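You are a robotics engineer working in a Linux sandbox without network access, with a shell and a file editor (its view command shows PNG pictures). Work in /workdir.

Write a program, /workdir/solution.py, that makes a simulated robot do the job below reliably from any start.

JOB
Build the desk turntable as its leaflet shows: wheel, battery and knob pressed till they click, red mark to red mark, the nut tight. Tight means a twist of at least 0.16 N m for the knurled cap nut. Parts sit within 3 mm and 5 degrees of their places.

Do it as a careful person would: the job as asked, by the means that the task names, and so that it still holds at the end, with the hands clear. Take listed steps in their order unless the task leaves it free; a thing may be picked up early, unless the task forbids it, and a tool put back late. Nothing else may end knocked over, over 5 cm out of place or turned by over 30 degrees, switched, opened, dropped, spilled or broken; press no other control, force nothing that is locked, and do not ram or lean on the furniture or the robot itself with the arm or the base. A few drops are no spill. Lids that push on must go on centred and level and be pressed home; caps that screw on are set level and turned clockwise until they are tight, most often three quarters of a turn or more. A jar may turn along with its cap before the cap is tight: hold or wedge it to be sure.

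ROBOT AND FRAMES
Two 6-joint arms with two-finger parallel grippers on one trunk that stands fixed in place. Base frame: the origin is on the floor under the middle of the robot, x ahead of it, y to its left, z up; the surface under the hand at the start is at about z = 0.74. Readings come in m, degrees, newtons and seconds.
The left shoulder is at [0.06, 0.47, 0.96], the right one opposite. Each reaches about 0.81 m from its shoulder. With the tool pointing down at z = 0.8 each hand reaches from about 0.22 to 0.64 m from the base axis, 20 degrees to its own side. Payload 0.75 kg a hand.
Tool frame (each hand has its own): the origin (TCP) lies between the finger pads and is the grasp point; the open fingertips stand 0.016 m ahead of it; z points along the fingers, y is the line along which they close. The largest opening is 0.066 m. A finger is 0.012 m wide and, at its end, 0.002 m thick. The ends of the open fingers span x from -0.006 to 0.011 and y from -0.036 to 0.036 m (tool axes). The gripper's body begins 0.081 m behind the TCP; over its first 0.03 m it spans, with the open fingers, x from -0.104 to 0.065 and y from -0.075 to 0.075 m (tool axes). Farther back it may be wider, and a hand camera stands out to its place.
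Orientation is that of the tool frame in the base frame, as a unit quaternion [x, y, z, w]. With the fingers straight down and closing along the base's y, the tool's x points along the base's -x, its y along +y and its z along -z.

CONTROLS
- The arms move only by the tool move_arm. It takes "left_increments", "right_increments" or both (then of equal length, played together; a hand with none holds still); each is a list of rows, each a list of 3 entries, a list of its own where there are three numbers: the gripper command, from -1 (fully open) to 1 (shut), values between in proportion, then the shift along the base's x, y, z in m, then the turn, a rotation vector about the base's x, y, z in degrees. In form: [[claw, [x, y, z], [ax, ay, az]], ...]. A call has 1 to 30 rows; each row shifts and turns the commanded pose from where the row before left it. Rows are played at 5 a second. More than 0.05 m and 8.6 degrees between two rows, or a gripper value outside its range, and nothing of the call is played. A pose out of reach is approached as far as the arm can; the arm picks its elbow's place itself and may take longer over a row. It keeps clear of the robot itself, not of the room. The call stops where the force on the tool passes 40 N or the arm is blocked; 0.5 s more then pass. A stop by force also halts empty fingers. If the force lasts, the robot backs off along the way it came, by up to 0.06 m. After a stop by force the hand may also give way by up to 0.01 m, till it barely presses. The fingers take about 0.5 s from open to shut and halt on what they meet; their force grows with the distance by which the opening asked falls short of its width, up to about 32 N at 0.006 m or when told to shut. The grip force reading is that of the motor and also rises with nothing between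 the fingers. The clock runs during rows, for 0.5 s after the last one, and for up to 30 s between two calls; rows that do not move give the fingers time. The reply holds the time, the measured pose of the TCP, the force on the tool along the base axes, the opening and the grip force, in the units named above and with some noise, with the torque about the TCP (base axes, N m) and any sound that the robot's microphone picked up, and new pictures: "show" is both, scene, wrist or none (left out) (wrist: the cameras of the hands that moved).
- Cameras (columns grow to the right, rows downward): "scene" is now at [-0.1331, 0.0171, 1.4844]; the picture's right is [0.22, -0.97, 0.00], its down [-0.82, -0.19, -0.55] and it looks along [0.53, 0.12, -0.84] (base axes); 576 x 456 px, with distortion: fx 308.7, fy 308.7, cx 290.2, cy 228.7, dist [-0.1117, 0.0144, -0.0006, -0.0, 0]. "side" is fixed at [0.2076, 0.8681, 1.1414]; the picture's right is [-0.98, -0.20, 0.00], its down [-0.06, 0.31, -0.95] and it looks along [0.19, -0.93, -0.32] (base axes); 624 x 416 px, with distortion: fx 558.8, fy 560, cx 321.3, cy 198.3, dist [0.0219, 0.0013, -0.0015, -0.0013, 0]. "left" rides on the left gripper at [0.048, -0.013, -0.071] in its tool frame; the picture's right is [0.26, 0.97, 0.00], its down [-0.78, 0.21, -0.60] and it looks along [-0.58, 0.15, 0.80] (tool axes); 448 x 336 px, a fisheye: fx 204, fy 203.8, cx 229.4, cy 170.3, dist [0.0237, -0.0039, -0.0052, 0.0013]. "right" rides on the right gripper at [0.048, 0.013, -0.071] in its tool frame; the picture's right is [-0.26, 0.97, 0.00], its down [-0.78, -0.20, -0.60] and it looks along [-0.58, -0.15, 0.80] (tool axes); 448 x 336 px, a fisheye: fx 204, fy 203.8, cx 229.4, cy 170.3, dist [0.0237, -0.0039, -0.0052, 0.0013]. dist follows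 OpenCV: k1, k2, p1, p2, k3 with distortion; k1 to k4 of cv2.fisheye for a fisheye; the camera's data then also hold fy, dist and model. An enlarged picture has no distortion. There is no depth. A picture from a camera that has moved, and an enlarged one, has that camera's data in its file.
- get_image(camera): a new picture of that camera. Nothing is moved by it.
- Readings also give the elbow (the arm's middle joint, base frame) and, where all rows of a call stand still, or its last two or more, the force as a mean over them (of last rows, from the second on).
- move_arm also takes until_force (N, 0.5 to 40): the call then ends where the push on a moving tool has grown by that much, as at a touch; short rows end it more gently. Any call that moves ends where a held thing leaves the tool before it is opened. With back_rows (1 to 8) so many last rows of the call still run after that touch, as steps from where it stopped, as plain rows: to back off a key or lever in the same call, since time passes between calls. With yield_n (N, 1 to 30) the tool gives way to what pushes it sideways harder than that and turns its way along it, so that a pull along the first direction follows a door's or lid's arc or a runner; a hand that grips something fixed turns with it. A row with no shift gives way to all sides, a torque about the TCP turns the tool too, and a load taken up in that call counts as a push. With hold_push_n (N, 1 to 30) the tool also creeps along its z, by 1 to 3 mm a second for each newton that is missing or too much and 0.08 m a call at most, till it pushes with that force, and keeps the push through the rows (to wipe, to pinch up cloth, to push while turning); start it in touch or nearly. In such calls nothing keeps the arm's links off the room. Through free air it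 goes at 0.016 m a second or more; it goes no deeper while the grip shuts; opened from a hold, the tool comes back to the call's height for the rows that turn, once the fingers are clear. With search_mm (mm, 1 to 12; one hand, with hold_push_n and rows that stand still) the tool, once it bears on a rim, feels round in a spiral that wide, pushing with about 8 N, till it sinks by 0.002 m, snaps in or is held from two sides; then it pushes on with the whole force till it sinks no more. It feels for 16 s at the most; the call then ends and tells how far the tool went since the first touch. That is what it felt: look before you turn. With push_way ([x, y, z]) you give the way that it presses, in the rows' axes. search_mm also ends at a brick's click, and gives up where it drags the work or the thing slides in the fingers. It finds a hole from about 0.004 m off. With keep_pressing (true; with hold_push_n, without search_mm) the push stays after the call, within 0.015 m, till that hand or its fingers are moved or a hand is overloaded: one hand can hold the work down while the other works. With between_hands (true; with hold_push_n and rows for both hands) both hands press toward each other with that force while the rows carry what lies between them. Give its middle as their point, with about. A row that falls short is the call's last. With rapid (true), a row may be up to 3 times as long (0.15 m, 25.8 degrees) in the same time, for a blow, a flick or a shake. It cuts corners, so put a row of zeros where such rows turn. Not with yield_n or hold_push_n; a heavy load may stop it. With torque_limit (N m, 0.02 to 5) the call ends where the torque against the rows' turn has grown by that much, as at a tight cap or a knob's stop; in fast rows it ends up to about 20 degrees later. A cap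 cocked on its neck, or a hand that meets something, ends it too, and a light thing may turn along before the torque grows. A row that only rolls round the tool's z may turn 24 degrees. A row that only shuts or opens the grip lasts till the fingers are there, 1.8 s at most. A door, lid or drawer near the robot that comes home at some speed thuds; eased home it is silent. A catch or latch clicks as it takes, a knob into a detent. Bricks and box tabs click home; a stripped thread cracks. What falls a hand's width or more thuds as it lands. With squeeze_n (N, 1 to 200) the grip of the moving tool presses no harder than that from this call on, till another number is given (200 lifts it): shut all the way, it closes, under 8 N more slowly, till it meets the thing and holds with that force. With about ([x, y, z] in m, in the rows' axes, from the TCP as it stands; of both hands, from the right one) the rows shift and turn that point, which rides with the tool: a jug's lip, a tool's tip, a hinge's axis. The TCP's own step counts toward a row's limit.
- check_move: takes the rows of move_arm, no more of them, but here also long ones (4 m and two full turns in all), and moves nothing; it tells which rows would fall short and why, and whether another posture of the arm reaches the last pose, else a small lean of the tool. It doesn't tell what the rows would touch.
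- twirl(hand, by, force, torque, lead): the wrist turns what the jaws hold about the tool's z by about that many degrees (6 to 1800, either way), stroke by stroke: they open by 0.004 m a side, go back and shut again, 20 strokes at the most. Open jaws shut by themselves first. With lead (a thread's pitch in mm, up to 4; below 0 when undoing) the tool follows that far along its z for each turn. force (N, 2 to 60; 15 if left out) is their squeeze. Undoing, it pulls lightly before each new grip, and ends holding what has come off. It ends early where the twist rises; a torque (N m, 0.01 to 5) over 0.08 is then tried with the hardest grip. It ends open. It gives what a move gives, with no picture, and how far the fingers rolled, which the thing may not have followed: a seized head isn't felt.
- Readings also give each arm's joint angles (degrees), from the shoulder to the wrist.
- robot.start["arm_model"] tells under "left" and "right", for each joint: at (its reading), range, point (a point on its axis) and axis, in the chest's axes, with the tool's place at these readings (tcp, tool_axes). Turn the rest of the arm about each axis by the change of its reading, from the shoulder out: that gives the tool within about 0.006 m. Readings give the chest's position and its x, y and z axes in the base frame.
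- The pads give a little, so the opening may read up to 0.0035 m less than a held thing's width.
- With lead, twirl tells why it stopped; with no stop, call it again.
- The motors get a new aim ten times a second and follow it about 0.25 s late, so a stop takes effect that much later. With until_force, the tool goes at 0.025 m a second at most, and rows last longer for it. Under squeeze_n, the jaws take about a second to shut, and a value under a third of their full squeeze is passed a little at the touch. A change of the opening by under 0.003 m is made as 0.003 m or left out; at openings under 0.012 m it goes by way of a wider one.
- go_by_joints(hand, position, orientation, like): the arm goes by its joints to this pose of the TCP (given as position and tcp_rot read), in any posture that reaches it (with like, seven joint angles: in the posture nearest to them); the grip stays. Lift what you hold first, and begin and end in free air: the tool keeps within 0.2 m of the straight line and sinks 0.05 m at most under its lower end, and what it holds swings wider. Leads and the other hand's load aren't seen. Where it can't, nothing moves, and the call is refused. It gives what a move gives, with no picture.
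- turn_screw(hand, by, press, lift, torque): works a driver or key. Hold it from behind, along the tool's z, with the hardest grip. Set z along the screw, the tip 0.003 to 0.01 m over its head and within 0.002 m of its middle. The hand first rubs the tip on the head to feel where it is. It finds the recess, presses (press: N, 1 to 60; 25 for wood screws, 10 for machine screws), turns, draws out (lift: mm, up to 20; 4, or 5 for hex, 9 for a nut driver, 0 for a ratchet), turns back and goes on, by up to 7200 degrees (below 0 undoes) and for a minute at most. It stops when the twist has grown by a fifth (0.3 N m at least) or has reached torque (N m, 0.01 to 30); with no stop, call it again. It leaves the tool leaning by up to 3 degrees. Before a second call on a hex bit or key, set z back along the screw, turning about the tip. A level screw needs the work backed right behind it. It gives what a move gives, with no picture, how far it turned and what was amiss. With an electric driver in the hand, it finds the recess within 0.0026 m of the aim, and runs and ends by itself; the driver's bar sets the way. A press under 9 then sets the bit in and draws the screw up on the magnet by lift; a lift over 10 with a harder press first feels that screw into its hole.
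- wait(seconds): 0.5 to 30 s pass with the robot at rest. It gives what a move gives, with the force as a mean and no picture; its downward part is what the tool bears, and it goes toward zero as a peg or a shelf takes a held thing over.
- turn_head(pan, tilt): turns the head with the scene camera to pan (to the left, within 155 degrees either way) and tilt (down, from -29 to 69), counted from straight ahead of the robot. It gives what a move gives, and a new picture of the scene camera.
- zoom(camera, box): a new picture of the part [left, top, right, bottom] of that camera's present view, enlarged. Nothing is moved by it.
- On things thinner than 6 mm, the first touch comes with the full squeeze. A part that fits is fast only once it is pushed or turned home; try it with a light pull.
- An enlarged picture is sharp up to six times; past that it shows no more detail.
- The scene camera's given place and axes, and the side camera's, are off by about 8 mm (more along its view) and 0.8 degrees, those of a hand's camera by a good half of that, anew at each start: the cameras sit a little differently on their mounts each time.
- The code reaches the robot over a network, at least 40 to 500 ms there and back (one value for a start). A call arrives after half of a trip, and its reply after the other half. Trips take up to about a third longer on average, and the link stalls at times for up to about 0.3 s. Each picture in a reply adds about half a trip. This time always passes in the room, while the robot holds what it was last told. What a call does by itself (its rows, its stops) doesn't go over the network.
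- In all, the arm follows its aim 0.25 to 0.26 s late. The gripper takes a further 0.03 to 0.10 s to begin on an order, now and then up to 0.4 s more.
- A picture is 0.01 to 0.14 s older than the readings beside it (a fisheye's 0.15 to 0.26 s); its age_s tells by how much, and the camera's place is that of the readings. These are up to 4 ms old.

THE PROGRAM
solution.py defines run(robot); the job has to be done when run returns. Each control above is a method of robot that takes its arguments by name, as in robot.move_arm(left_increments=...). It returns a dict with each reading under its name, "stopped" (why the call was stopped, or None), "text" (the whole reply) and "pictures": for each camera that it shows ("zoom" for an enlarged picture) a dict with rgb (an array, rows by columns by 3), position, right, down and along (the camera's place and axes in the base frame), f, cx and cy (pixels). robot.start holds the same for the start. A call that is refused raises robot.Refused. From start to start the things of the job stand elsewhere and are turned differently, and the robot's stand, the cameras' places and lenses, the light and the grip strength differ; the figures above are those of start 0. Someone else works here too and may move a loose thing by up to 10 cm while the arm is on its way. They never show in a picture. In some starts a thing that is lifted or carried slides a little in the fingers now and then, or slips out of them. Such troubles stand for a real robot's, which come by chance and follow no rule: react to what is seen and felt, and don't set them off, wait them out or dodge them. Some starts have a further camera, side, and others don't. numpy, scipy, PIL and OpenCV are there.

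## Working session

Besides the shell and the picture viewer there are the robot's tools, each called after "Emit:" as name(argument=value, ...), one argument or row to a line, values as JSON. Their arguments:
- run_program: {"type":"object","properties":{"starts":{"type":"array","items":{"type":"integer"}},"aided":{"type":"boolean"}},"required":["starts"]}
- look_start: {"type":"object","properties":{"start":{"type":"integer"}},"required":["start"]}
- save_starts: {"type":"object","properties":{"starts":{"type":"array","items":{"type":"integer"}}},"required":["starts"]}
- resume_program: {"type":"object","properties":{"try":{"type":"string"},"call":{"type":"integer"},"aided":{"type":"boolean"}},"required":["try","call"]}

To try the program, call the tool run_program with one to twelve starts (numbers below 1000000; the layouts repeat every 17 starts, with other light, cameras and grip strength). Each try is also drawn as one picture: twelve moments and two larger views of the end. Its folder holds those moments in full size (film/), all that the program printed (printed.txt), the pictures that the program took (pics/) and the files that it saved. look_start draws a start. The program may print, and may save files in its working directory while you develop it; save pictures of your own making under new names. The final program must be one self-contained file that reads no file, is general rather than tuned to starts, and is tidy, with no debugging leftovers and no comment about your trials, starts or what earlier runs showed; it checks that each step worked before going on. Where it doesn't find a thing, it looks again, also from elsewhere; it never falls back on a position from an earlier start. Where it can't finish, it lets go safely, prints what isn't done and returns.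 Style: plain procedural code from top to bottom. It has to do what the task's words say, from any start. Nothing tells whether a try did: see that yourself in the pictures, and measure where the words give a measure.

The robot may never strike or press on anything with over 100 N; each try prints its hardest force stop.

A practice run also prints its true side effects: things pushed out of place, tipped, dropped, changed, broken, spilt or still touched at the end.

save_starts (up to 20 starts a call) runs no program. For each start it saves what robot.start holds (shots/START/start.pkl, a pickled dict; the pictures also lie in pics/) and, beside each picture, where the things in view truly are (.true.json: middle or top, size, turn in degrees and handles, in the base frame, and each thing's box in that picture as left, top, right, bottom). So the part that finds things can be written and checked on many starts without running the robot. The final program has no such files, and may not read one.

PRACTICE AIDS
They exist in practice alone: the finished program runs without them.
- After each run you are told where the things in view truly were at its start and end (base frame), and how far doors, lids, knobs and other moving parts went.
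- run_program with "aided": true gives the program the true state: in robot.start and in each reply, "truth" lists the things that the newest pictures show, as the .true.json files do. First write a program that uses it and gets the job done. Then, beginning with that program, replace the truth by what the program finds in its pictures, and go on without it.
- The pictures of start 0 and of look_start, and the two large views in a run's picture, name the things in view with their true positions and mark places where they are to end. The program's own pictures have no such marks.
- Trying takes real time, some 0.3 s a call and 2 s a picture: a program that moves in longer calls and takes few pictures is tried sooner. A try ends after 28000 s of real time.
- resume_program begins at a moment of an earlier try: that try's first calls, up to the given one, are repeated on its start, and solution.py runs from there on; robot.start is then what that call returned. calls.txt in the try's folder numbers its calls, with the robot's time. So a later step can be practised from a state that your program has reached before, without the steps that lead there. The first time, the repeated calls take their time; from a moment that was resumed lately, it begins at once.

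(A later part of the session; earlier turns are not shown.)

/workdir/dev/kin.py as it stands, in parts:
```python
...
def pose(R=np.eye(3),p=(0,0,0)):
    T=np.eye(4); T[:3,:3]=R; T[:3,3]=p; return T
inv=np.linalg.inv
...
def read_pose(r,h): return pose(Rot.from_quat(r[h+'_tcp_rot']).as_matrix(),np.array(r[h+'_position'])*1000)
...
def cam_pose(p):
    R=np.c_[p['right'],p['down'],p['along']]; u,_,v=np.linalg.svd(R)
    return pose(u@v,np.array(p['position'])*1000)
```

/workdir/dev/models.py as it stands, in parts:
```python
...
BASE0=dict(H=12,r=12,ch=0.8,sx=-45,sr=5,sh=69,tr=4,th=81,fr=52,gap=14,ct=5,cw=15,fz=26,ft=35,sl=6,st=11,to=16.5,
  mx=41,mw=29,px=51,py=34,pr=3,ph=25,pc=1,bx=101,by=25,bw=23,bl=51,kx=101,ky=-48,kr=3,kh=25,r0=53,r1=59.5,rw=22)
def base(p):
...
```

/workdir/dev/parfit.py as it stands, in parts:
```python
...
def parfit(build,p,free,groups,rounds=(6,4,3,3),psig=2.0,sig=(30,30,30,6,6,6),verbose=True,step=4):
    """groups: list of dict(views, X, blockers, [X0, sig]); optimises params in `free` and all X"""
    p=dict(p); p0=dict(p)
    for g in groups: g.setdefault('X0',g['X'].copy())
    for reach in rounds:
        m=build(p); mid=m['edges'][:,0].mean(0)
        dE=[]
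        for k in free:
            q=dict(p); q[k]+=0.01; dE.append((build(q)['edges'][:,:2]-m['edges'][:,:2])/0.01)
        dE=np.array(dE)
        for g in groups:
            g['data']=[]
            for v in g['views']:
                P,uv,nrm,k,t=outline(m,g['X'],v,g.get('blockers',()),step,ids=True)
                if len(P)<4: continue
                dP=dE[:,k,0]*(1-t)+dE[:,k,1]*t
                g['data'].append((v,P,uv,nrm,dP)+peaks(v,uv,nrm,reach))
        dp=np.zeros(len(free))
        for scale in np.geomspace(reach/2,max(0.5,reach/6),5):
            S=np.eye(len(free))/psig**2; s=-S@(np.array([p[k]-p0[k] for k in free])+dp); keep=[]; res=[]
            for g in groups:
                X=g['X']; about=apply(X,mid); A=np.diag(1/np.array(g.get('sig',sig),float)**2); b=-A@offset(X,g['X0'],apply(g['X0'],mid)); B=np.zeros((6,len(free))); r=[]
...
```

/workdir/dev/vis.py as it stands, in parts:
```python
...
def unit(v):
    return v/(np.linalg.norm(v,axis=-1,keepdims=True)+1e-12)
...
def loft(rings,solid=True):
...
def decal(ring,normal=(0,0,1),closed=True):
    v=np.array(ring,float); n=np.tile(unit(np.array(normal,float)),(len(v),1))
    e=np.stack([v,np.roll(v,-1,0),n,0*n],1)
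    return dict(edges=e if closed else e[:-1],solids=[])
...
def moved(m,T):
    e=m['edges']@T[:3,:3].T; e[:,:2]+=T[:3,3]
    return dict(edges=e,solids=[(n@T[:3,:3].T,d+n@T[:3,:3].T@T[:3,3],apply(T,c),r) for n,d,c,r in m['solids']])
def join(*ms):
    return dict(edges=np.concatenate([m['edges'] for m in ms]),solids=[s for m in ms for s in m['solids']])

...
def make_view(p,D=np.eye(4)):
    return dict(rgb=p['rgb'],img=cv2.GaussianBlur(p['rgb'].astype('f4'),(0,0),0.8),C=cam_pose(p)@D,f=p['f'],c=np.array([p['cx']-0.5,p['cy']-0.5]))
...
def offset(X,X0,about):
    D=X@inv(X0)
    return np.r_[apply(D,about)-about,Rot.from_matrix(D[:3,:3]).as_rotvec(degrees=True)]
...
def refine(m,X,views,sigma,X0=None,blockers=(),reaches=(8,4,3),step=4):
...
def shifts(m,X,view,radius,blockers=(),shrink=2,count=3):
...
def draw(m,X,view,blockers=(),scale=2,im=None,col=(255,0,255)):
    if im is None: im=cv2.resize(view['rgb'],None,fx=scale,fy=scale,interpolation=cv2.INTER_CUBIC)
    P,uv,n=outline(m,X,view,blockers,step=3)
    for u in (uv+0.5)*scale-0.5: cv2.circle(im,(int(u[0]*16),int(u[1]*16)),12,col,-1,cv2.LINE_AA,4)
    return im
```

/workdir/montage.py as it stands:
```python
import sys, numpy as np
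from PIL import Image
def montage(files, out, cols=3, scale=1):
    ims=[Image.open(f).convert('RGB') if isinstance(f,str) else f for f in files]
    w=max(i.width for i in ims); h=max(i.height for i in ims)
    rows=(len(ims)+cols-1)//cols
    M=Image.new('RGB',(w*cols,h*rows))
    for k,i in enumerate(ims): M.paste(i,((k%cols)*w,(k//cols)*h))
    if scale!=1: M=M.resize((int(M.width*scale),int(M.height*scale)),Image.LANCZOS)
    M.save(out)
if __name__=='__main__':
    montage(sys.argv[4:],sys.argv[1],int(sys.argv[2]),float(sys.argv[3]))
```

View /workdir/v/a.png

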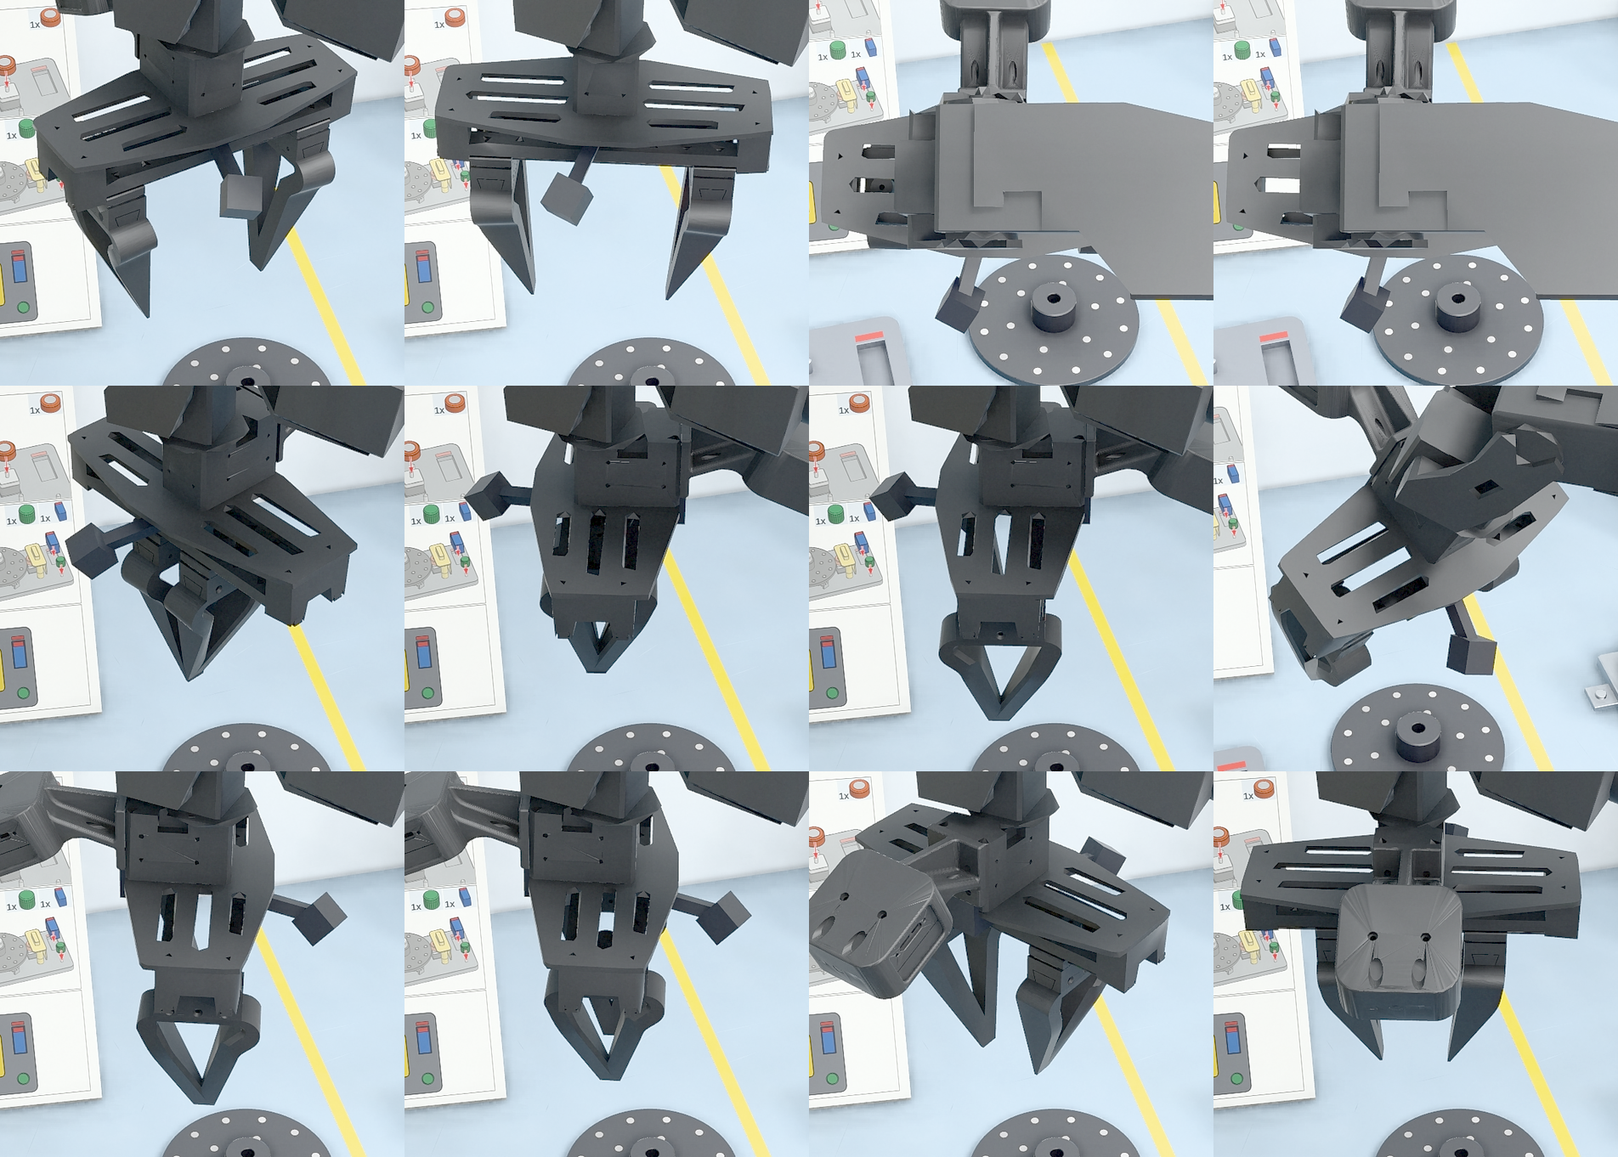

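```bash
cd /workdir; python3 - <<'E'
import sys; sys.path.insert(0,'dev')
import pickle, cv2, numpy as np
from PIL import Image
from montage import montage
L=pickle.load(open('runs/006_start15/log.pkl','rb'))
last=None
for i,l in enumerate(L):
    for t in l['r'].get('truth',[]):
        if t['name']=='turntable base' and t['centre']!=last:
            last=t['centre']; print(i,l['name'],l['tag'],last,[ (k,l['last'][k]) for k in('time_s','left_position','right_position')] if 'last' in l else '')
            for j in range(max(1,i-4),i+1): print('    ',j,L[j]['name'],L[j]['last']['left_position'],L[j]['last']['left_wrist_force'],L[j]['last']['right_position'],L[j]['last']['right_wrist_force'])
ims=[]
for run in ('006_start15','006_start4'):
  L=pickle.load(open(f'runs/{run}/log.pkl','rb'))
  for l in L:
    if l['name']=='zoom' and l['tag'].split()[0] not in('gripper','scene','fingers'):
        ims.append((l['tag'],Image.fromarray(l['r']['pictures']['zoom']['rgb']).rotate(180)))
print(len(ims))
sel=[]
for n,k in (('roller left',[0,2,4,6,9,11,13]),('roller holder',[1]),('brass',[0,1]),('stepper',[0,1]),('drive',[1]),('knurl',[1]),('speed',[1]),('batt',[0,1,2]),('wheel guard',[0,1,2,3,4]),('dotted',[0])):
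    a=[i for t,i in ims if t.startswith(n)]; sel+=[a[j] for j in k if j<len(a)]
montage(sel,'v/a.png',6,0.66)
E
```

```text
0 start start [0.473, 0.035, 0.781] 
59 move_arm brass bearing left [0.279, 0.056, 0.754] [0.429, -0.005, 0.781] [('time_s', 108.6), ('left_position', [0.2849, 0.0696, 0.8495]), ('right_position', [0.3005, -0.4199, 1.0226])]
     55 move_arm [0.4063, 0.2659, 0.8439] [6.1, -2.5, -3.0] [0.3008, -0.4201, 1.0224] [0.4, 0.6, -0.9]
     56 zoom [0.4063, 0.2659, 0.8439] [6.1, -2.5, -3.0] [0.3008, -0.4201, 1.0224] [0.4, 0.6, -0.9]
     57 move_arm [0.4368, 0.2078, 0.8684] [-5.2, 6.0, 0.2] [0.3008, -0.4201, 1.0225] [1.4, 1.3, -1.0]
     58 zoom [0.4368, 0.2078, 0.8684] [-5.2, 6.0, 0.2] [0.3008, -0.4201, 1.0225] [1.4, 1.3, -1.0]
     59 move_arm [0.2849, 0.0696, 0.8495] [-3.7, 6.7, 0.2] [0.3005, -0.4199, 1.0226] [1.8, 1.2, 0.3]
71
```

View /workdir/v/a.png

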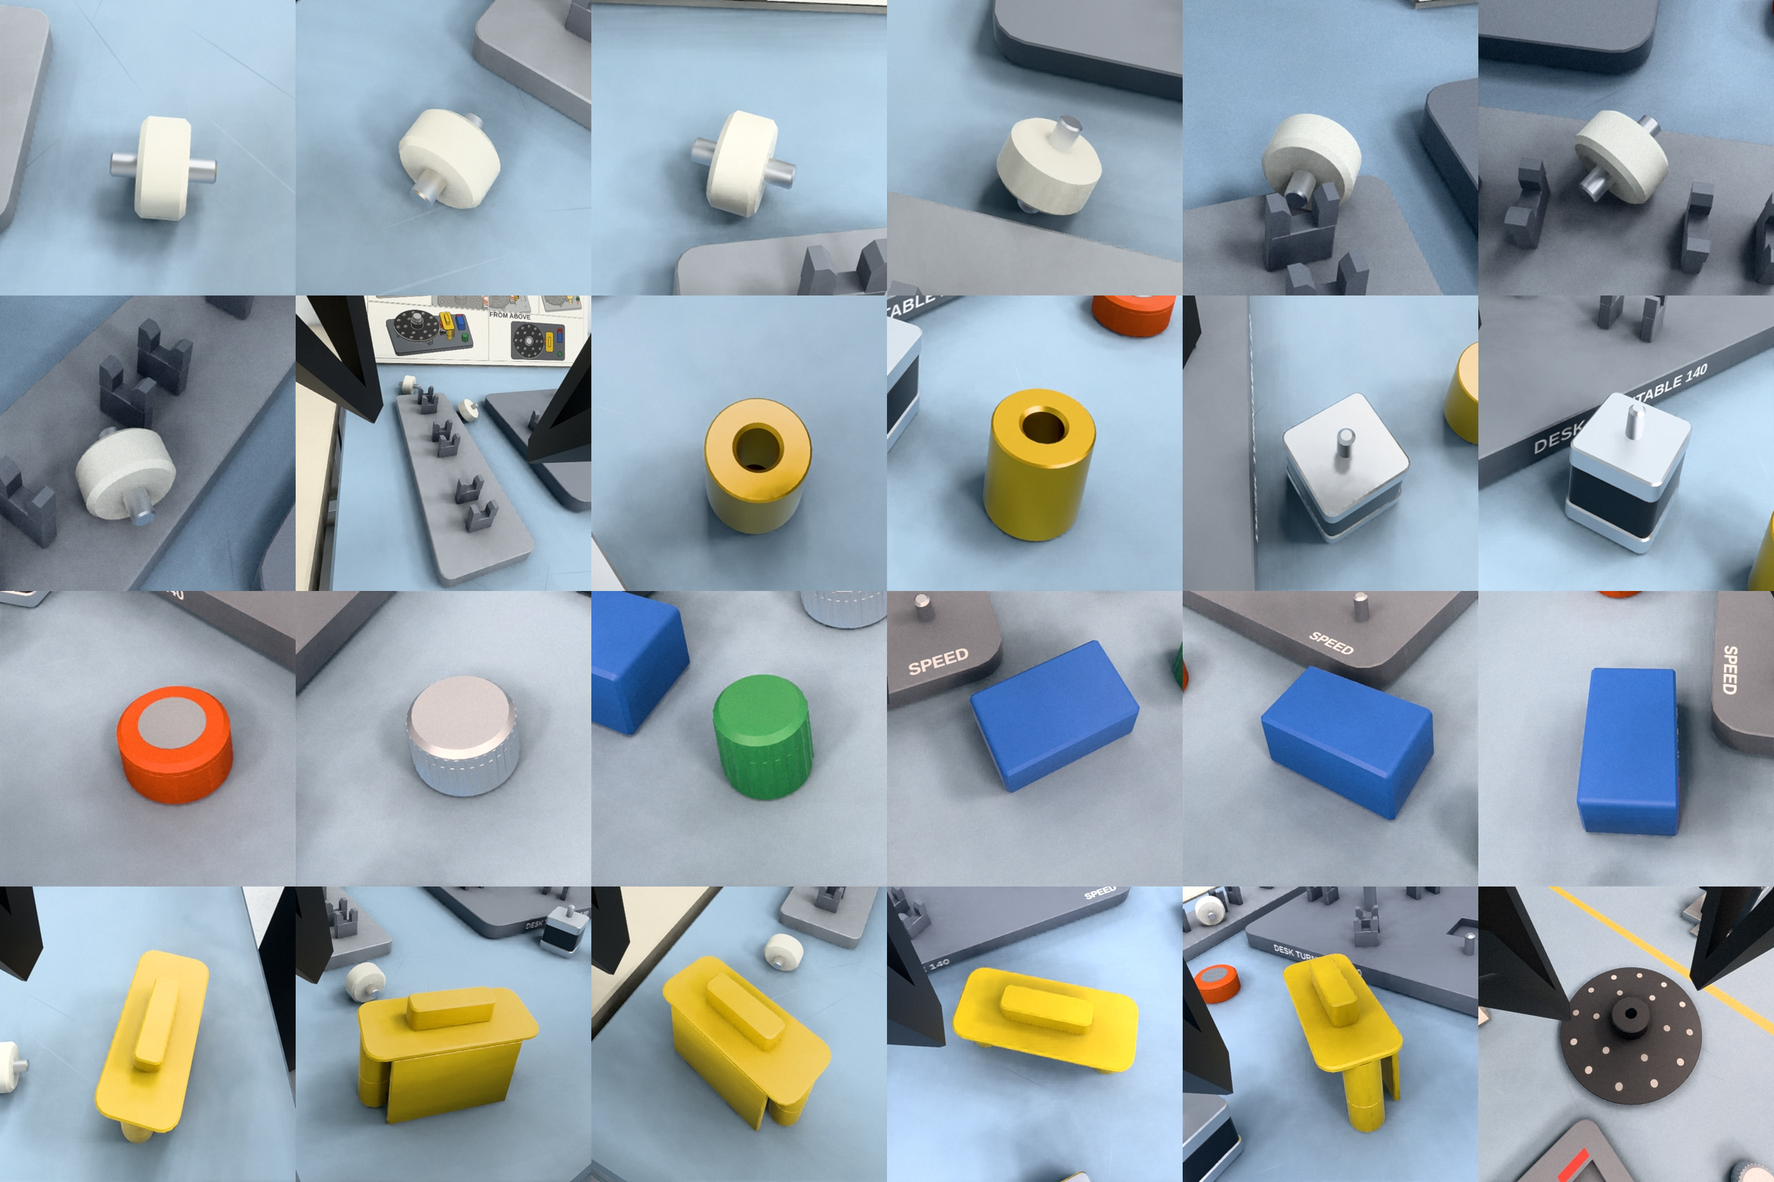

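```bash
cd /workdir
python3 - <<'E'
import sys; sys.path.insert(0,'dev')
from vis import *
import pickle
np.set_printoptions(precision=2,suppress=True,linewidth=200)
L=pickle.load(open('runs/005_start15/log.pkl','rb'))
def tri(obs):
    A=np.zeros((3,3)); b=np.zeros(3)
    for i,h,s,uv in obs:
        l=L[i]; v=make_view(l['r']['pictures']['zoom']); C=inv(read_pose(l['last'],h))@v['C']; w=l['last'][h+'_gripper_width']*1000
        o=C[:3,3]-[0,s*w/2,0]; d=unit(C[:3,:3]@np.r_[(np.array(uv)-v['c'])/v['f'],1]); M=np.eye(3)-np.outer(d,d); A+=M; b+=M@o
    return np.linalg.solve(A,b)
print(tri([(43,'left',-1,(103,117)),(45,'left',-1,(167,133)),(47,'left',-1,(231,149))]))
print(tri([(43,'left',-1,(103,152)),(45,'left',-1,(167,165))]))
print(tri([(43,'left',1,(345,178)),(45,'left',1,(289,164)),(47,'left',1,(231,149))]))
print(tri([(43,'left',1,(330,205)),(45,'left',1,(277,193))]))
print(tri([(43,'left',1,(356,235)),(45,'left',1,(296,219))]))
print(tri([(43,'left',-1,(70,170)),(45,'left',-1,(142,188))]))
print('right')
print(tri([(85,'right',-1,(121,199)),(87,'right',-1,(167,187)),(89,'right',-1,(220,174))]))
print(tri([(85,'right',-1,(133,222)),(87,'right',-1,(180,213))]))
print(tri([(85,'right',1,(334,146)),(87,'right',1,(277,160)),(89,'right',1,(220,174))]))
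print(tri([(85,'right',1,(336,178)),(87,'right',1,(281,190))]))
E
```

```text
[11.48 -4.92 15.3 ]
[ 3.51 -3.73 12.91]
[11.61 -4.87 14.68]
[ 2.23 -5.18 14.67]
[ 4.51 -2.66 -1.18]
[ 2.98 -7.53  0.82]
right
[ 2.94 -5.05 22.86]
[-6.58 -4.86 22.51]
[ 4.75 -4.1  19.58]
[-5.31 -4.59 19.69]
```

```bash
cd /workdir; python3 - <<'E'
import re
s=open('dev/parfit.py').read()
s=s.replace("""        m=build(p); mid=m['edges'][:,0].mean(0)
        dE=[]
        for k in free:
            q=dict(p); q[k]+=0.01; dE.append((build(q)['edges'][:,:2]-m['edges'][:,:2])/0.01)
        dE=np.array(dE)
""","""        cache={}
        def get(key):
            if key not in cache:
                m=build(p,*key); dE=[]
                for k in free:
                    q=dict(p); q[k]+=0.01; dE.append((build(q,*key)['edges'][:,:2]-m['edges'][:,:2])/0.01)
                cache[key]=m,np.array(dE)
            return cache[key]
        mid=get(groups[0]['views'][0].get('key',()))[0]['edges'][:,0].mean(0)
""").replace("""                P,uv,nrm,k,t=outline""","""                m,dE=get(v.get('key',()))
                P,uv,nrm,k,t=outline""")
open('dev/parfit.py','w').write(s)
E
cat >> dev/models.py <<'E'
F0=dict(tx0=-5,tx1=5,tt=1.5,rx0=-20,rx1=20,ry=1.5,ro=17,ox0=-20,ox1=20,hz=0,hx=0,h0=-11,h1=11)
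FING0={s+k:v for s in 'ab' for k,v in F0.items()}
def finger(g):
    tip=[[g['tx0'],0,16],[g['tx1'],0,16],[g['tx1'],g['tt'],16],[g['tx0'],g['tt'],16]]
    root=[[g['rx0'],g['ry'],-25],[g['rx1'],g['ry'],-25],[g['ox1'],g['ro'],-25],[g['ox0'],g['ro'],-25]]
    m=loft([root,tip]); m['edges']=m['edges'][4:]
    y=lambda z:g['ry']*(16-z)/41-0.2
    return join(m,decal([[g['h0'],y(-25),-25],[g['hx'],y(g['hz']),g['hz']],[g['h1'],y(-25),-25]],(0,-1,0),closed=False))
def fingers(p,w):
    return join(*[moved(finger({k:p[s+k] for k in F0}),pose(rz(a))@pose(p=[0,w/2,0])) for s,a in (('a',0),('b',180))])
E
cat > t2.py <<'E'
import sys; sys.path.insert(0,'dev')
from models import *; from parfit import *
import pickle,time
from PIL import Image
from montage import montage
np.set_printoptions(precision=2,suppress=True,linewidth=200)
groups=[]
for run in ('005_start0','005_start9','005_start15','006_start4','006_start15'):
    L=pickle.load(open(f'runs/{run}/log.pkl','rb'))
    for h in SIDE:
        vs=[]
        for l in L:
            if l['name']=='zoom' and l['tag']=='fingers '+h and l['r']['pictures']['zoom']['f']>300:
                w=l['last'][h+'_gripper_width']*1000
                if w<25: continue
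                v=make_view(l['r']['pictures']['zoom']); v['C']=inv(read_pose(l['last'],h))@v['C']; v['key']=(round(w,1),); vs.append(v)
        for v in vs: v['C']=vs[0]['C']
        groups.append(dict(views=vs,name=run+h,sig=[1,1,1,.1,.1,.1]))
p=dict(FING0)
def start(g,p):
    v=g['views'][0]; m=fingers(p,*v['key']); best=[]
    for dz in (-10,-5,0,5,10):
        X1=pose(p=v['C'][:3,2]*dz)
        for s,d in shifts(m,X1,v,14,shrink=3,count=2):
            best.append(refine(m,pose(p=d)@X1,[v],[5,5,5,.2,.2,.2],reaches=(16,10,6,4),step=5))
    g['X']=max(best,key=lambda b:b[1])[0]; g['X0']=np.eye(4)
for it in range(3):
    for g in groups: start(g,p)
    p=parfit(fingers,p,list(p),groups,rounds=(20,12,8,5,3,3),psig=3)
for g in groups: print(g['name'],round(g['q'],2),offset(g['X'],np.eye(4),g['views'][0]['C'][:3,3]))
pickle.dump((p,[g['X'] for g in groups]),open('dev/fing.pkl','wb'))
ims=[]
for g in groups[6:8]:
    for v in g['views']:
        v['rgb']=(255*(v['rgb']/255)**0.5).astype('u1'); ims.append(Image.fromarray(draw(fingers(p,*v['key']),g['X'],v,scale=1)))
montage(ims,'v/a.png',3)
E
python3 t2.py
```

```text
q 0.438 atx0=-1.09 atx1=11.48 att=1.46 arx0=-12.32 arx1=24.42 ary=3.62 aro=18.33 aox0=-20.00 aox1=20.05 ahz=6.04 ahx=-1.79 ah0=-12.25 ah1=11.32 btx0=-11.62 btx1=8.26 btt=0.93 brx0=-24.33 brx1=23.61 bry=4.23 bro=16.90 box0=-20.66 box1=20.00 bhz=9.21 bhx=0.48 bh0=-11.72 bh1=12.70
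q 0.563 atx0=0.07 atx1=10.34 att=1.17 arx0=-14.08 arx1=22.97 ary=3.75 aro=19.97 aox0=-20.00 aox1=18.05 ahz=3.85 ahx=-3.72 ah0=-13.67 ah1=9.89 btx0=-10.43 btx1=5.22 btt=0.47 brx0=-22.69 brx1=22.89 bry=5.11 bro=17.54 box0=-19.08 box1=20.00 bhz=8.92 bhx=2.31 bh0=-9.20 bh1=15.49
q 0.781 atx0=-0.65 atx1=9.59 att=1.43 arx0=-15.11 arx1=21.56 ary=3.90 aro=22.11 aox0=-20.00 aox1=16.39 ahz=0.65 ahx=-5.65 ah0=-14.70 ah1=9.31 btx0=-9.91 btx1=0.53 btt=0.56 brx0=-22.51 brx1=14.81 bry=3.97 bro=19.93 box0=-17.60 box1=20.00 bhz=10.36 bhx=2.13 bh0=-9.03 bh1=14.40
005_start0left 0.82 [ 1.81 -1.84  1.55  0.06 -0.04  0.04]
005_start0right 0.79 [ 1.77 -5.01 -6.47  0.03 -0.01 -0.06]
005_start9left 0.78 [ 1.12 -2.07 -2.64  0.16  0.02 -0.23]
005_start9right 0.76 [-0.51  0.28  0.18 -0.15 -0.04 -0.03]
005_start15left 0.81 [ 1.49 -4.79  0.88  0.05  0.06  0.07]
005_start15right 0.8 [-5.57 -4.55  5.48 -0.14  0.01  0.04]
006_start4left 0.83 [1.26 1.75 8.45 0.04 0.03 0.04]
006_start4right 0.67 [ 3.39 -7.38 -0.01  0.04 -0.08 -0.05]
006_start15left 0.78 [ 1.18 -5.07  1.05  0.06  0.03  0.1 ]
006_start15right 0.79 [-5.63 -4.61  5.77 -0.06  0.02 -0.01]
```

View /workdir/v/a.png

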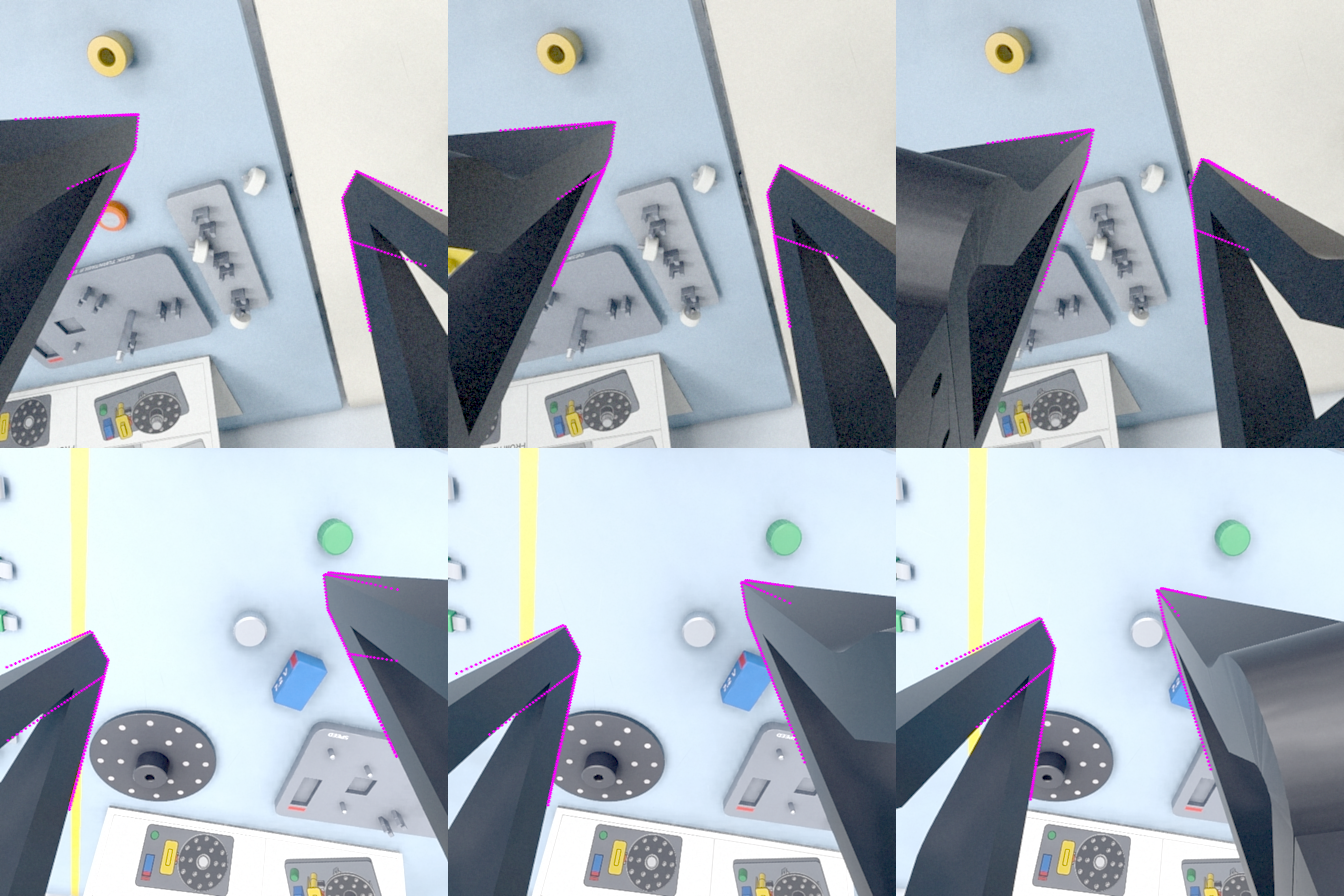

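```bash
cd /workdir; python3 - <<'E'
s=open('dev/models.py').read()
s=s[:s.index('F0=')]
s+='''FING0=dict(tx0=-2.5,tx1=7.5,ty=0,tt=0.8,rx0=-17,rx1=22,ry=3.9,ro=21,ox0=-17,ox1=22,hz=1,hx=2.5,h0=-8,h1=13)
def finger(g):
    tip=[[g['tx0'],g['ty'],16],[g['tx1'],g['ty'],16],[g['tx1'],g['tt'],16],[g['tx0'],g['tt'],16]]
    root=[[g['rx0'],g['ry'],-25],[g['rx1'],g['ry'],-25],[g['ox1'],g['ro'],-25],[g['ox0'],g['ro'],-25]]
    m=loft([root,tip]); m['edges']=m['edges'][4:]
    y=lambda z:g['ty']+(g['ry']-g['ty'])*(16-z)/41-0.02
    return join(m,decal([[g['h0'],y(-25),-25],[g['hx'],y(g['hz']),g['hz']],[g['h1'],y(-25),-25]],(0,-1,0),closed=False))
def fingers(p,w):
    return join(*[moved(finger(p),pose(np.diag([1,s,1]),[0,s*w/2,0])) for s in (1,-1)])
'''
open('dev/models.py','w').write(s)
s=open('t2.py').read()
s=s.replace("sig=[1,1,1,.1,.1,.1]","sig=[4,4,4,.4,.4,.4]").replace("list(p),groups,rounds=(20,12,8,5,3,3),psig=3","[k for k in p if k not in('tx0','ox0')],groups,rounds=(14,8,5,3,3,3),psig=3")
open('t2.py','w').write(s)
E
python3 t2.py
```

```text
q 0.422 tx1=10.77 ty=1.77 tt=0.73 rx0=-25.63 rx1=22.18 ry=9.68 ro=23.81 ox1=22.79 hz=1.00 hx=2.47 h0=-10.80 h1=5.80
q 0.311 tx1=11.32 ty=3.35 tt=3.33 rx0=-25.22 rx1=19.92 ry=20.45 ro=20.72 ox1=19.80 hz=1.20 hx=2.71 h0=-8.37 h1=6.08
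q 0.371 tx1=7.96 ty=-0.05 tt=0.57 rx0=-36.88 rx1=16.68 ry=17.83 ro=17.20 ox1=16.76 hz=1.02 hx=1.54 h0=-7.58 h1=3.76
005_start0left 0.43 [ 3.56 -2.03  1.26 -0.13  0.1   0.25]
005_start0right 0.35 [ 4.13 -4.66 -6.29  0.21 -0.27 -0.08]
005_start9left 0.44 [ 2.45 -2.96 -2.78 -0.34  0.38 -0.26]
005_start9right 0.42 [ 1.44  0.79  0.01  0.07 -0.04  0.07]
005_start15left 0.35 [ 3.28 -5.25  0.84 -0.31  0.17  0.28]
005_start15right 0.11 [ 7.96  9.02 -2.46 -0.18 -0.06  0.21]
006_start4left 0.39 [ 2.64  1.2   8.14 -0.33  0.4   0.11]
006_start4right 0.42 [ 6.31 -7.31  0.64  0.21 -0.81 -0.21]
006_start15left 0.33 [ 3.25 -5.65  1.22 -0.42 -0.09  0.37]
006_start15right 0.41 [-3.54 -3.45  4.24  0.03  0.28  0.23]
```

View /workdir/v/a.png

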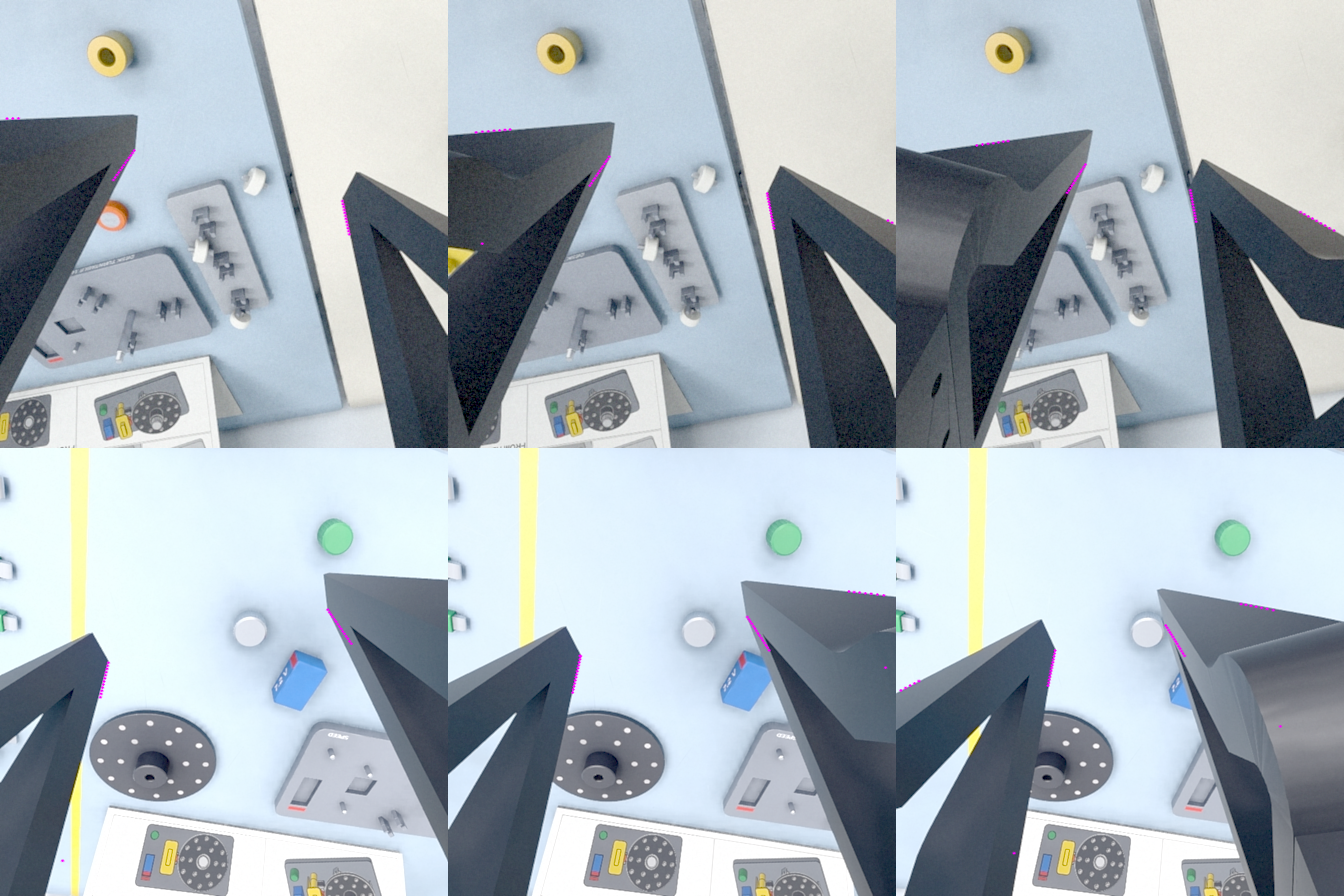

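```bash
cd /workdir; python3 - <<'E'
s=open('dev/models.py').read()
s=s[:s.index('FING0=')]
s+='''FING0=dict(tx0=-2.5,tx1=7.7,ty=0,tt=0.8,tz=16,rx0=-17,rx1=20,ry=3.9,ry1=3.9,ro=20,ox1=19,hz=1,hx=2.5,hy=1.4,h0=-8,h1=12)
def wire(*pts):
    return decal(pts,(0.6,0,-0.8),closed=False)
def finger(g):
    a=np.array([g['tx0'],g['ty'],16]); b=np.array([g['tx1'],g['ty'],g['tz']]); c=np.array([g['tx1'],g['tt'],g['tz']])
    return join(wire([g['rx0'],g['ry'],-25],a,b,[g['rx1'],g['ry1'],-25]),wire(c,c+([g['ox1'],g['ro'],-25]-c)*0.8))
def fingers(p,w):
    return join(*[moved(finger(p),pose(np.diag([1,s,1]),[0,s*w/2,0])) for s in (1,-1)])
'''
open('dev/models.py','w').write(s)
s=open('t2.py').read()
s=s.replace("if k not in('tx0','ox0')","if k not in('tx0','hz','hx','hy','h0','h1')").replace("if w<25","if w<40 and False or w<25").replace("for it in range(3)","for it in range(2)").replace("rounds=(14,8,5,3,3,3)","rounds=(8,5,3,3,3)")
open('t2.py','w').write(s)
E
python3 t2.py
```

```text
q 0.912 tx1=7.79 ty=0.09 tt=0.23 tz=17.11 rx0=-16.51 rx1=16.05 ry=3.87 ry1=19.69 ro=20.07 ox1=15.89
q 0.943 tx1=7.76 ty=0.07 tt=0.23 tz=17.41 rx0=-16.66 rx1=15.98 ry=3.91 ry1=20.03 ro=20.35 ox1=15.84
005_start0left 0.95 [ 3.56 -1.63  1.22  0.09 -0.05  0.23]
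005_start0right 0.94 [ 3.79 -5.21 -6.54 -0.07 -0.19 -0.07]
005_start9left 0.94 [ 2.65 -2.06 -3.13  0.1   0.18 -0.11]
005_start9right 0.93 [ 1.22 -0.37 -0.27 -0.48  0.04 -0.19]
005_start15left 0.95 [ 2.96 -4.52  0.35  0.09  0.31  0.3 ]
005_start15right 0.96 [-4.01 -4.78  5.22 -0.32  0.16  0.08]
006_start4left 0.96 [2.77 1.88 8.1  0.03 0.2  0.18]
006_start4right 0.94 [ 6.3  -7.62  0.74  0.05 -0.95 -0.19]
006_start15left 0.93 [ 2.74 -4.67  0.55  0.12  0.2   0.42]
006_start15right 0.93 [-3.97 -4.92  5.49 -0.2   0.13 -0.07]
```

View /workdir/v/a.png

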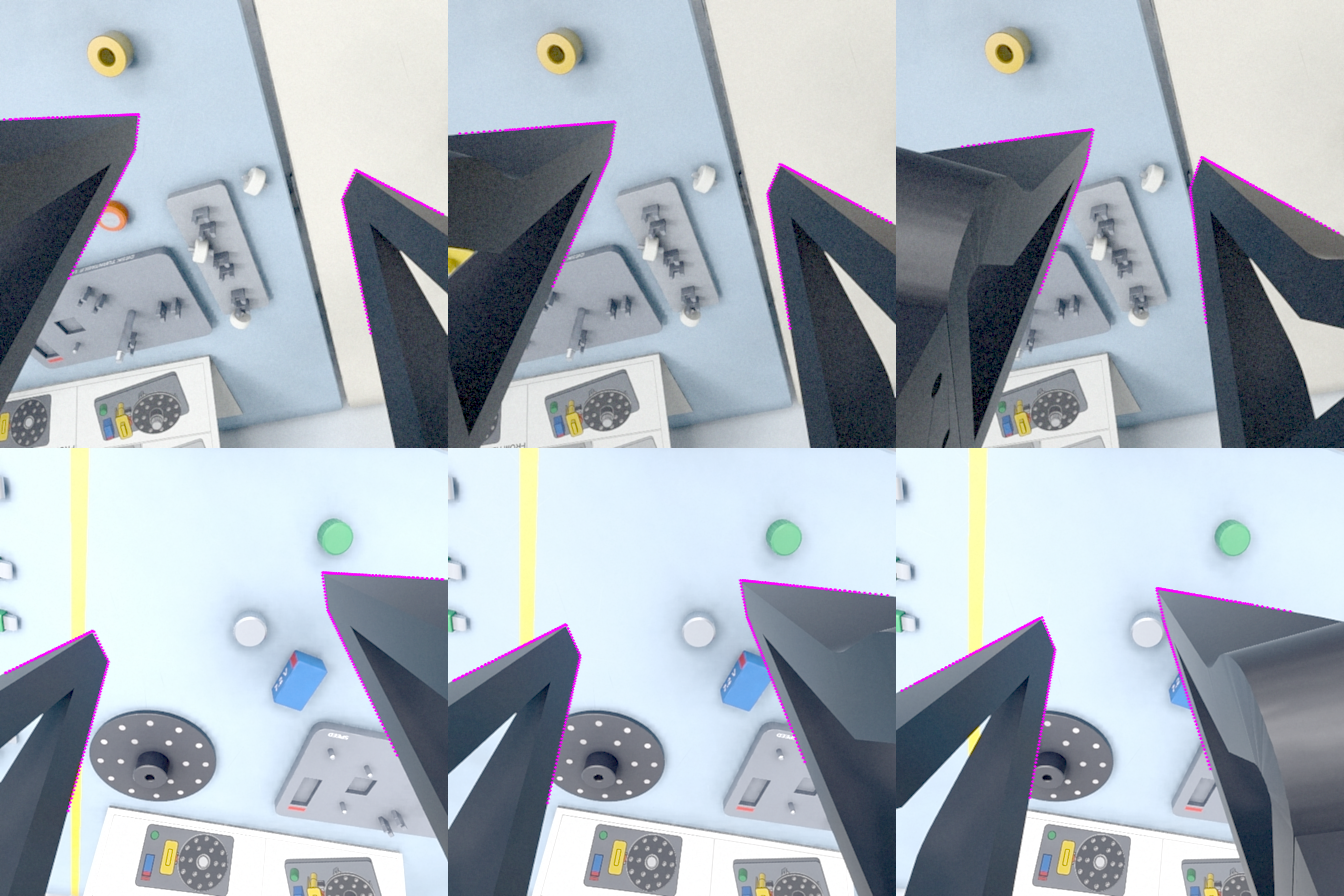

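```bash
cd /workdir; cat >> dev/models.py <<'E'
from scipy.spatial import ConvexHull
def hull(pts):
    pts=np.array(pts,float); eq=np.unique(ConvexHull(pts).equations.round(6),axis=0); mid=(pts.min(0)+pts.max(0))/2
    return dict(edges=np.zeros((0,4,3)),solids=[(eq[:,:3],-eq[:,3],mid,np.linalg.norm(pts-mid,axis=1).max())])
FWIRE=join(wire([-16.66,3.91,-25],[-2.5,0.07,16],[7.76,0.15,17.4],[14.3,16.3,-16.5]))
FSOLID=join(hull([[-2.5,0,16],[7.8,0,17.4],[7.8,1,17.4],[-2.5,1,16],[-20,5,-35],[22,5,-35],[-14,25,-35],[18,25,-35]]),
            hull([[-20,5,-33],[21,5,-29],[-14,25,-33],[19,24,-27],[26,5,-36],[26,24,-35],[28,5,-45],[28,26,-45],[-24,6,-45],[-24,26,-45],[22,7,-81],[22,26,-81],[-20,7,-81],[-20,26,-81]]))
def pair(m,w): return join(*[moved(m,pose(np.diag([1,s,1]),[0,s*w/2,0])) for s in (1,-1)])
E
cat > dev/data.py <<'E'
from models import *; from parfit import *
import pickle
from PIL import Image
import sys; sys.path.insert(0,'/workdir')
from montage import montage
np.set_printoptions(precision=2,suppress=True,linewidth=200)
RUNS=('005_start0','005_start9','005_start15','006_start4','006_start15')
def load(run):
    L=pickle.load(open(f'/workdir/runs/{run}/log.pkl','rb')); k=RUNS.index(run)
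    Xs=pickle.load(open('/workdir/dev/fing.pkl','rb'))[1]; D={}
    for j,h in enumerate(SIDE):
        l=[l for l in L if l['name']=='zoom' and l['tag']=='fingers '+h][0]
        C=inv(read_pose(l['last'],h))@cam_pose(l['r']['pictures']['zoom'])
        D[h]=(inv(C)@inv(Xs[2*k+j])@C, inv(Xs[2*k+j])@C)
    out=[]
    for i,l in enumerate(L):
        if l['name']!='zoom': continue
        h=l['k']['camera']; p=l['r']['pictures']['zoom']
        v=make_view(p,D[h][0]) if h in SIDE else make_view(p)
        v.update(tag=l['tag'],i=i,cam=h,last=l['last'],truth=l['r'].get('truth'),cmd=l['cmd'],block=[])
        if h in SIDE:
            v['T']=v['C']@inv(D[h][1]); v['block']=[moved(pair(FSOLID,l['last'][h+'_gripper_width']*1000),v['T'])]
        out.append(v)
    return out
E
cat > t3.py <<'E'
import sys; sys.path.insert(0,'dev')
from data import *
groups=[]
p=dict(BASE0,H=13,sh=68,fz=26,ft=33)
for run,X0 in (('005_start0',pose(rz(-92),[540,70,740])),('005_start9',pose(rz(-81),[484,-9,740])),('005_start15',pose(rz(-90),[473,35,740]))):
    for v in load(run):
        if not v['tag'].startswith('base'): continue
        if v['f']<600: groups.append(dict(views=[v],blockers=v['block'],X0=X0,name=run+v['cam']))
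        else: groups[-1]['views'].append(v)
def start(g,m):
    v=g['views'][0]; best=[]
    for yaw in (-3,0,3):
        X1=g['X0']@pose(rz(yaw))
        for s,d in shifts(m,X1,v,35,v['block'],shrink=3,count=1):
            best.append(refine(m,pose(p=d)@X1,[v],[30,30,30,6,6,6],blockers=v['block'],reaches=(12,8,4,3),step=6))
    g['X']=max(best,key=lambda b:b[1])[0]
for it in range(2):
    m=base(p)
    for g in groups: start(g,m)
    p=parfit(base,p,list(p),groups,rounds=(10,8,6,4,3,3),psig=3,step=5)
print(np.array([g['q'] for g in groups]))
pickle.dump((p,[(g['name'],g['X'],g['X0'],g['q'],g['views'][0]['T'],g['views'][0]['last'],g['views'][0]['cmd']) for g in groups]),open('dev/base.pkl','wb'))
m=base(p)
gs=[g for g in groups if len(g['views'])>1]
montage([Image.fromarray(draw(m,g['X'],v,g['blockers'],scale=1.5)) for g,v in ((gs[12],gs[12]['views'][1]),(gs[12],gs[12]['views'][2]),(gs[15],gs[15]['views'][1]),(gs[15],gs[15]['views'][0]))],'v/a.png',2)
E
time python3 t3.py
```

```text
q 0.798 H=13.79 r=12.43 ch=-0.00 sx=-45.07 sr=4.97 sh=70.10 tr=4.04 th=80.71 fr=49.97 gap=13.60 ct=4.98 cw=15.70 fz=25.56 ft=34.86 sl=4.71 st=10.34 to=16.16 mx=40.28 mw=28.49 px=49.91 py=32.99 pr=2.92 ph=27.09 pc=0.04 bx=100.00 by=24.97 bw=22.59 bl=50.29 kx=100.04 ky=-47.85 kr=2.83 kh=25.07 r0=53.46 r1=59.78 rw=22.17
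q 0.804 H=13.84 r=12.41 ch=-0.00 sx=-45.10 sr=4.97 sh=70.14 tr=4.04 th=80.77 fr=49.97 gap=13.60 ct=4.98 cw=15.70 fz=25.61 ft=34.91 sl=4.69 st=10.34 to=16.17 mx=40.26 mw=28.49 px=49.90 py=32.99 pr=2.91 ph=27.14 pc=0.04 bx=99.99 by=24.98 bw=22.59 bl=50.29 kx=100.04 ky=-47.86 kr=2.83 kh=25.12 r0=53.46 r1=59.79 rw=22.17
[0.83 0.83 0.77 0.81 0.86 0.86 0.85 0.82 0.84 0.83 0.84 0.82 0.82 0.83 0.84 0.76 0.77 0.81 0.77 0.8  0.85 0.78 0.81 0.83 0.81 0.77 0.84 0.78 0.76 0.78 0.69 0.81 0.82 0.81 0.77 0.77 0.83 0.8  0.81
 0.81 0.71 0.72 0.77 0.79 0.84 0.81 0.85 0.83 0.78 0.75 0.83 0.83 0.86 0.79 0.83 0.69 0.81 0.84 0.75 0.82 0.84 0.85 0.86 0.8  0.83 0.87 0.84 0.8  0.82 0.75 0.84 0.78 0.77 0.81 0.87 0.81 0.81 0.78
 0.81 0.85 0.81 0.79 0.82 0.8 ]
real	0m40.876s
user	0m47.454s
sys	0m0.663s
```

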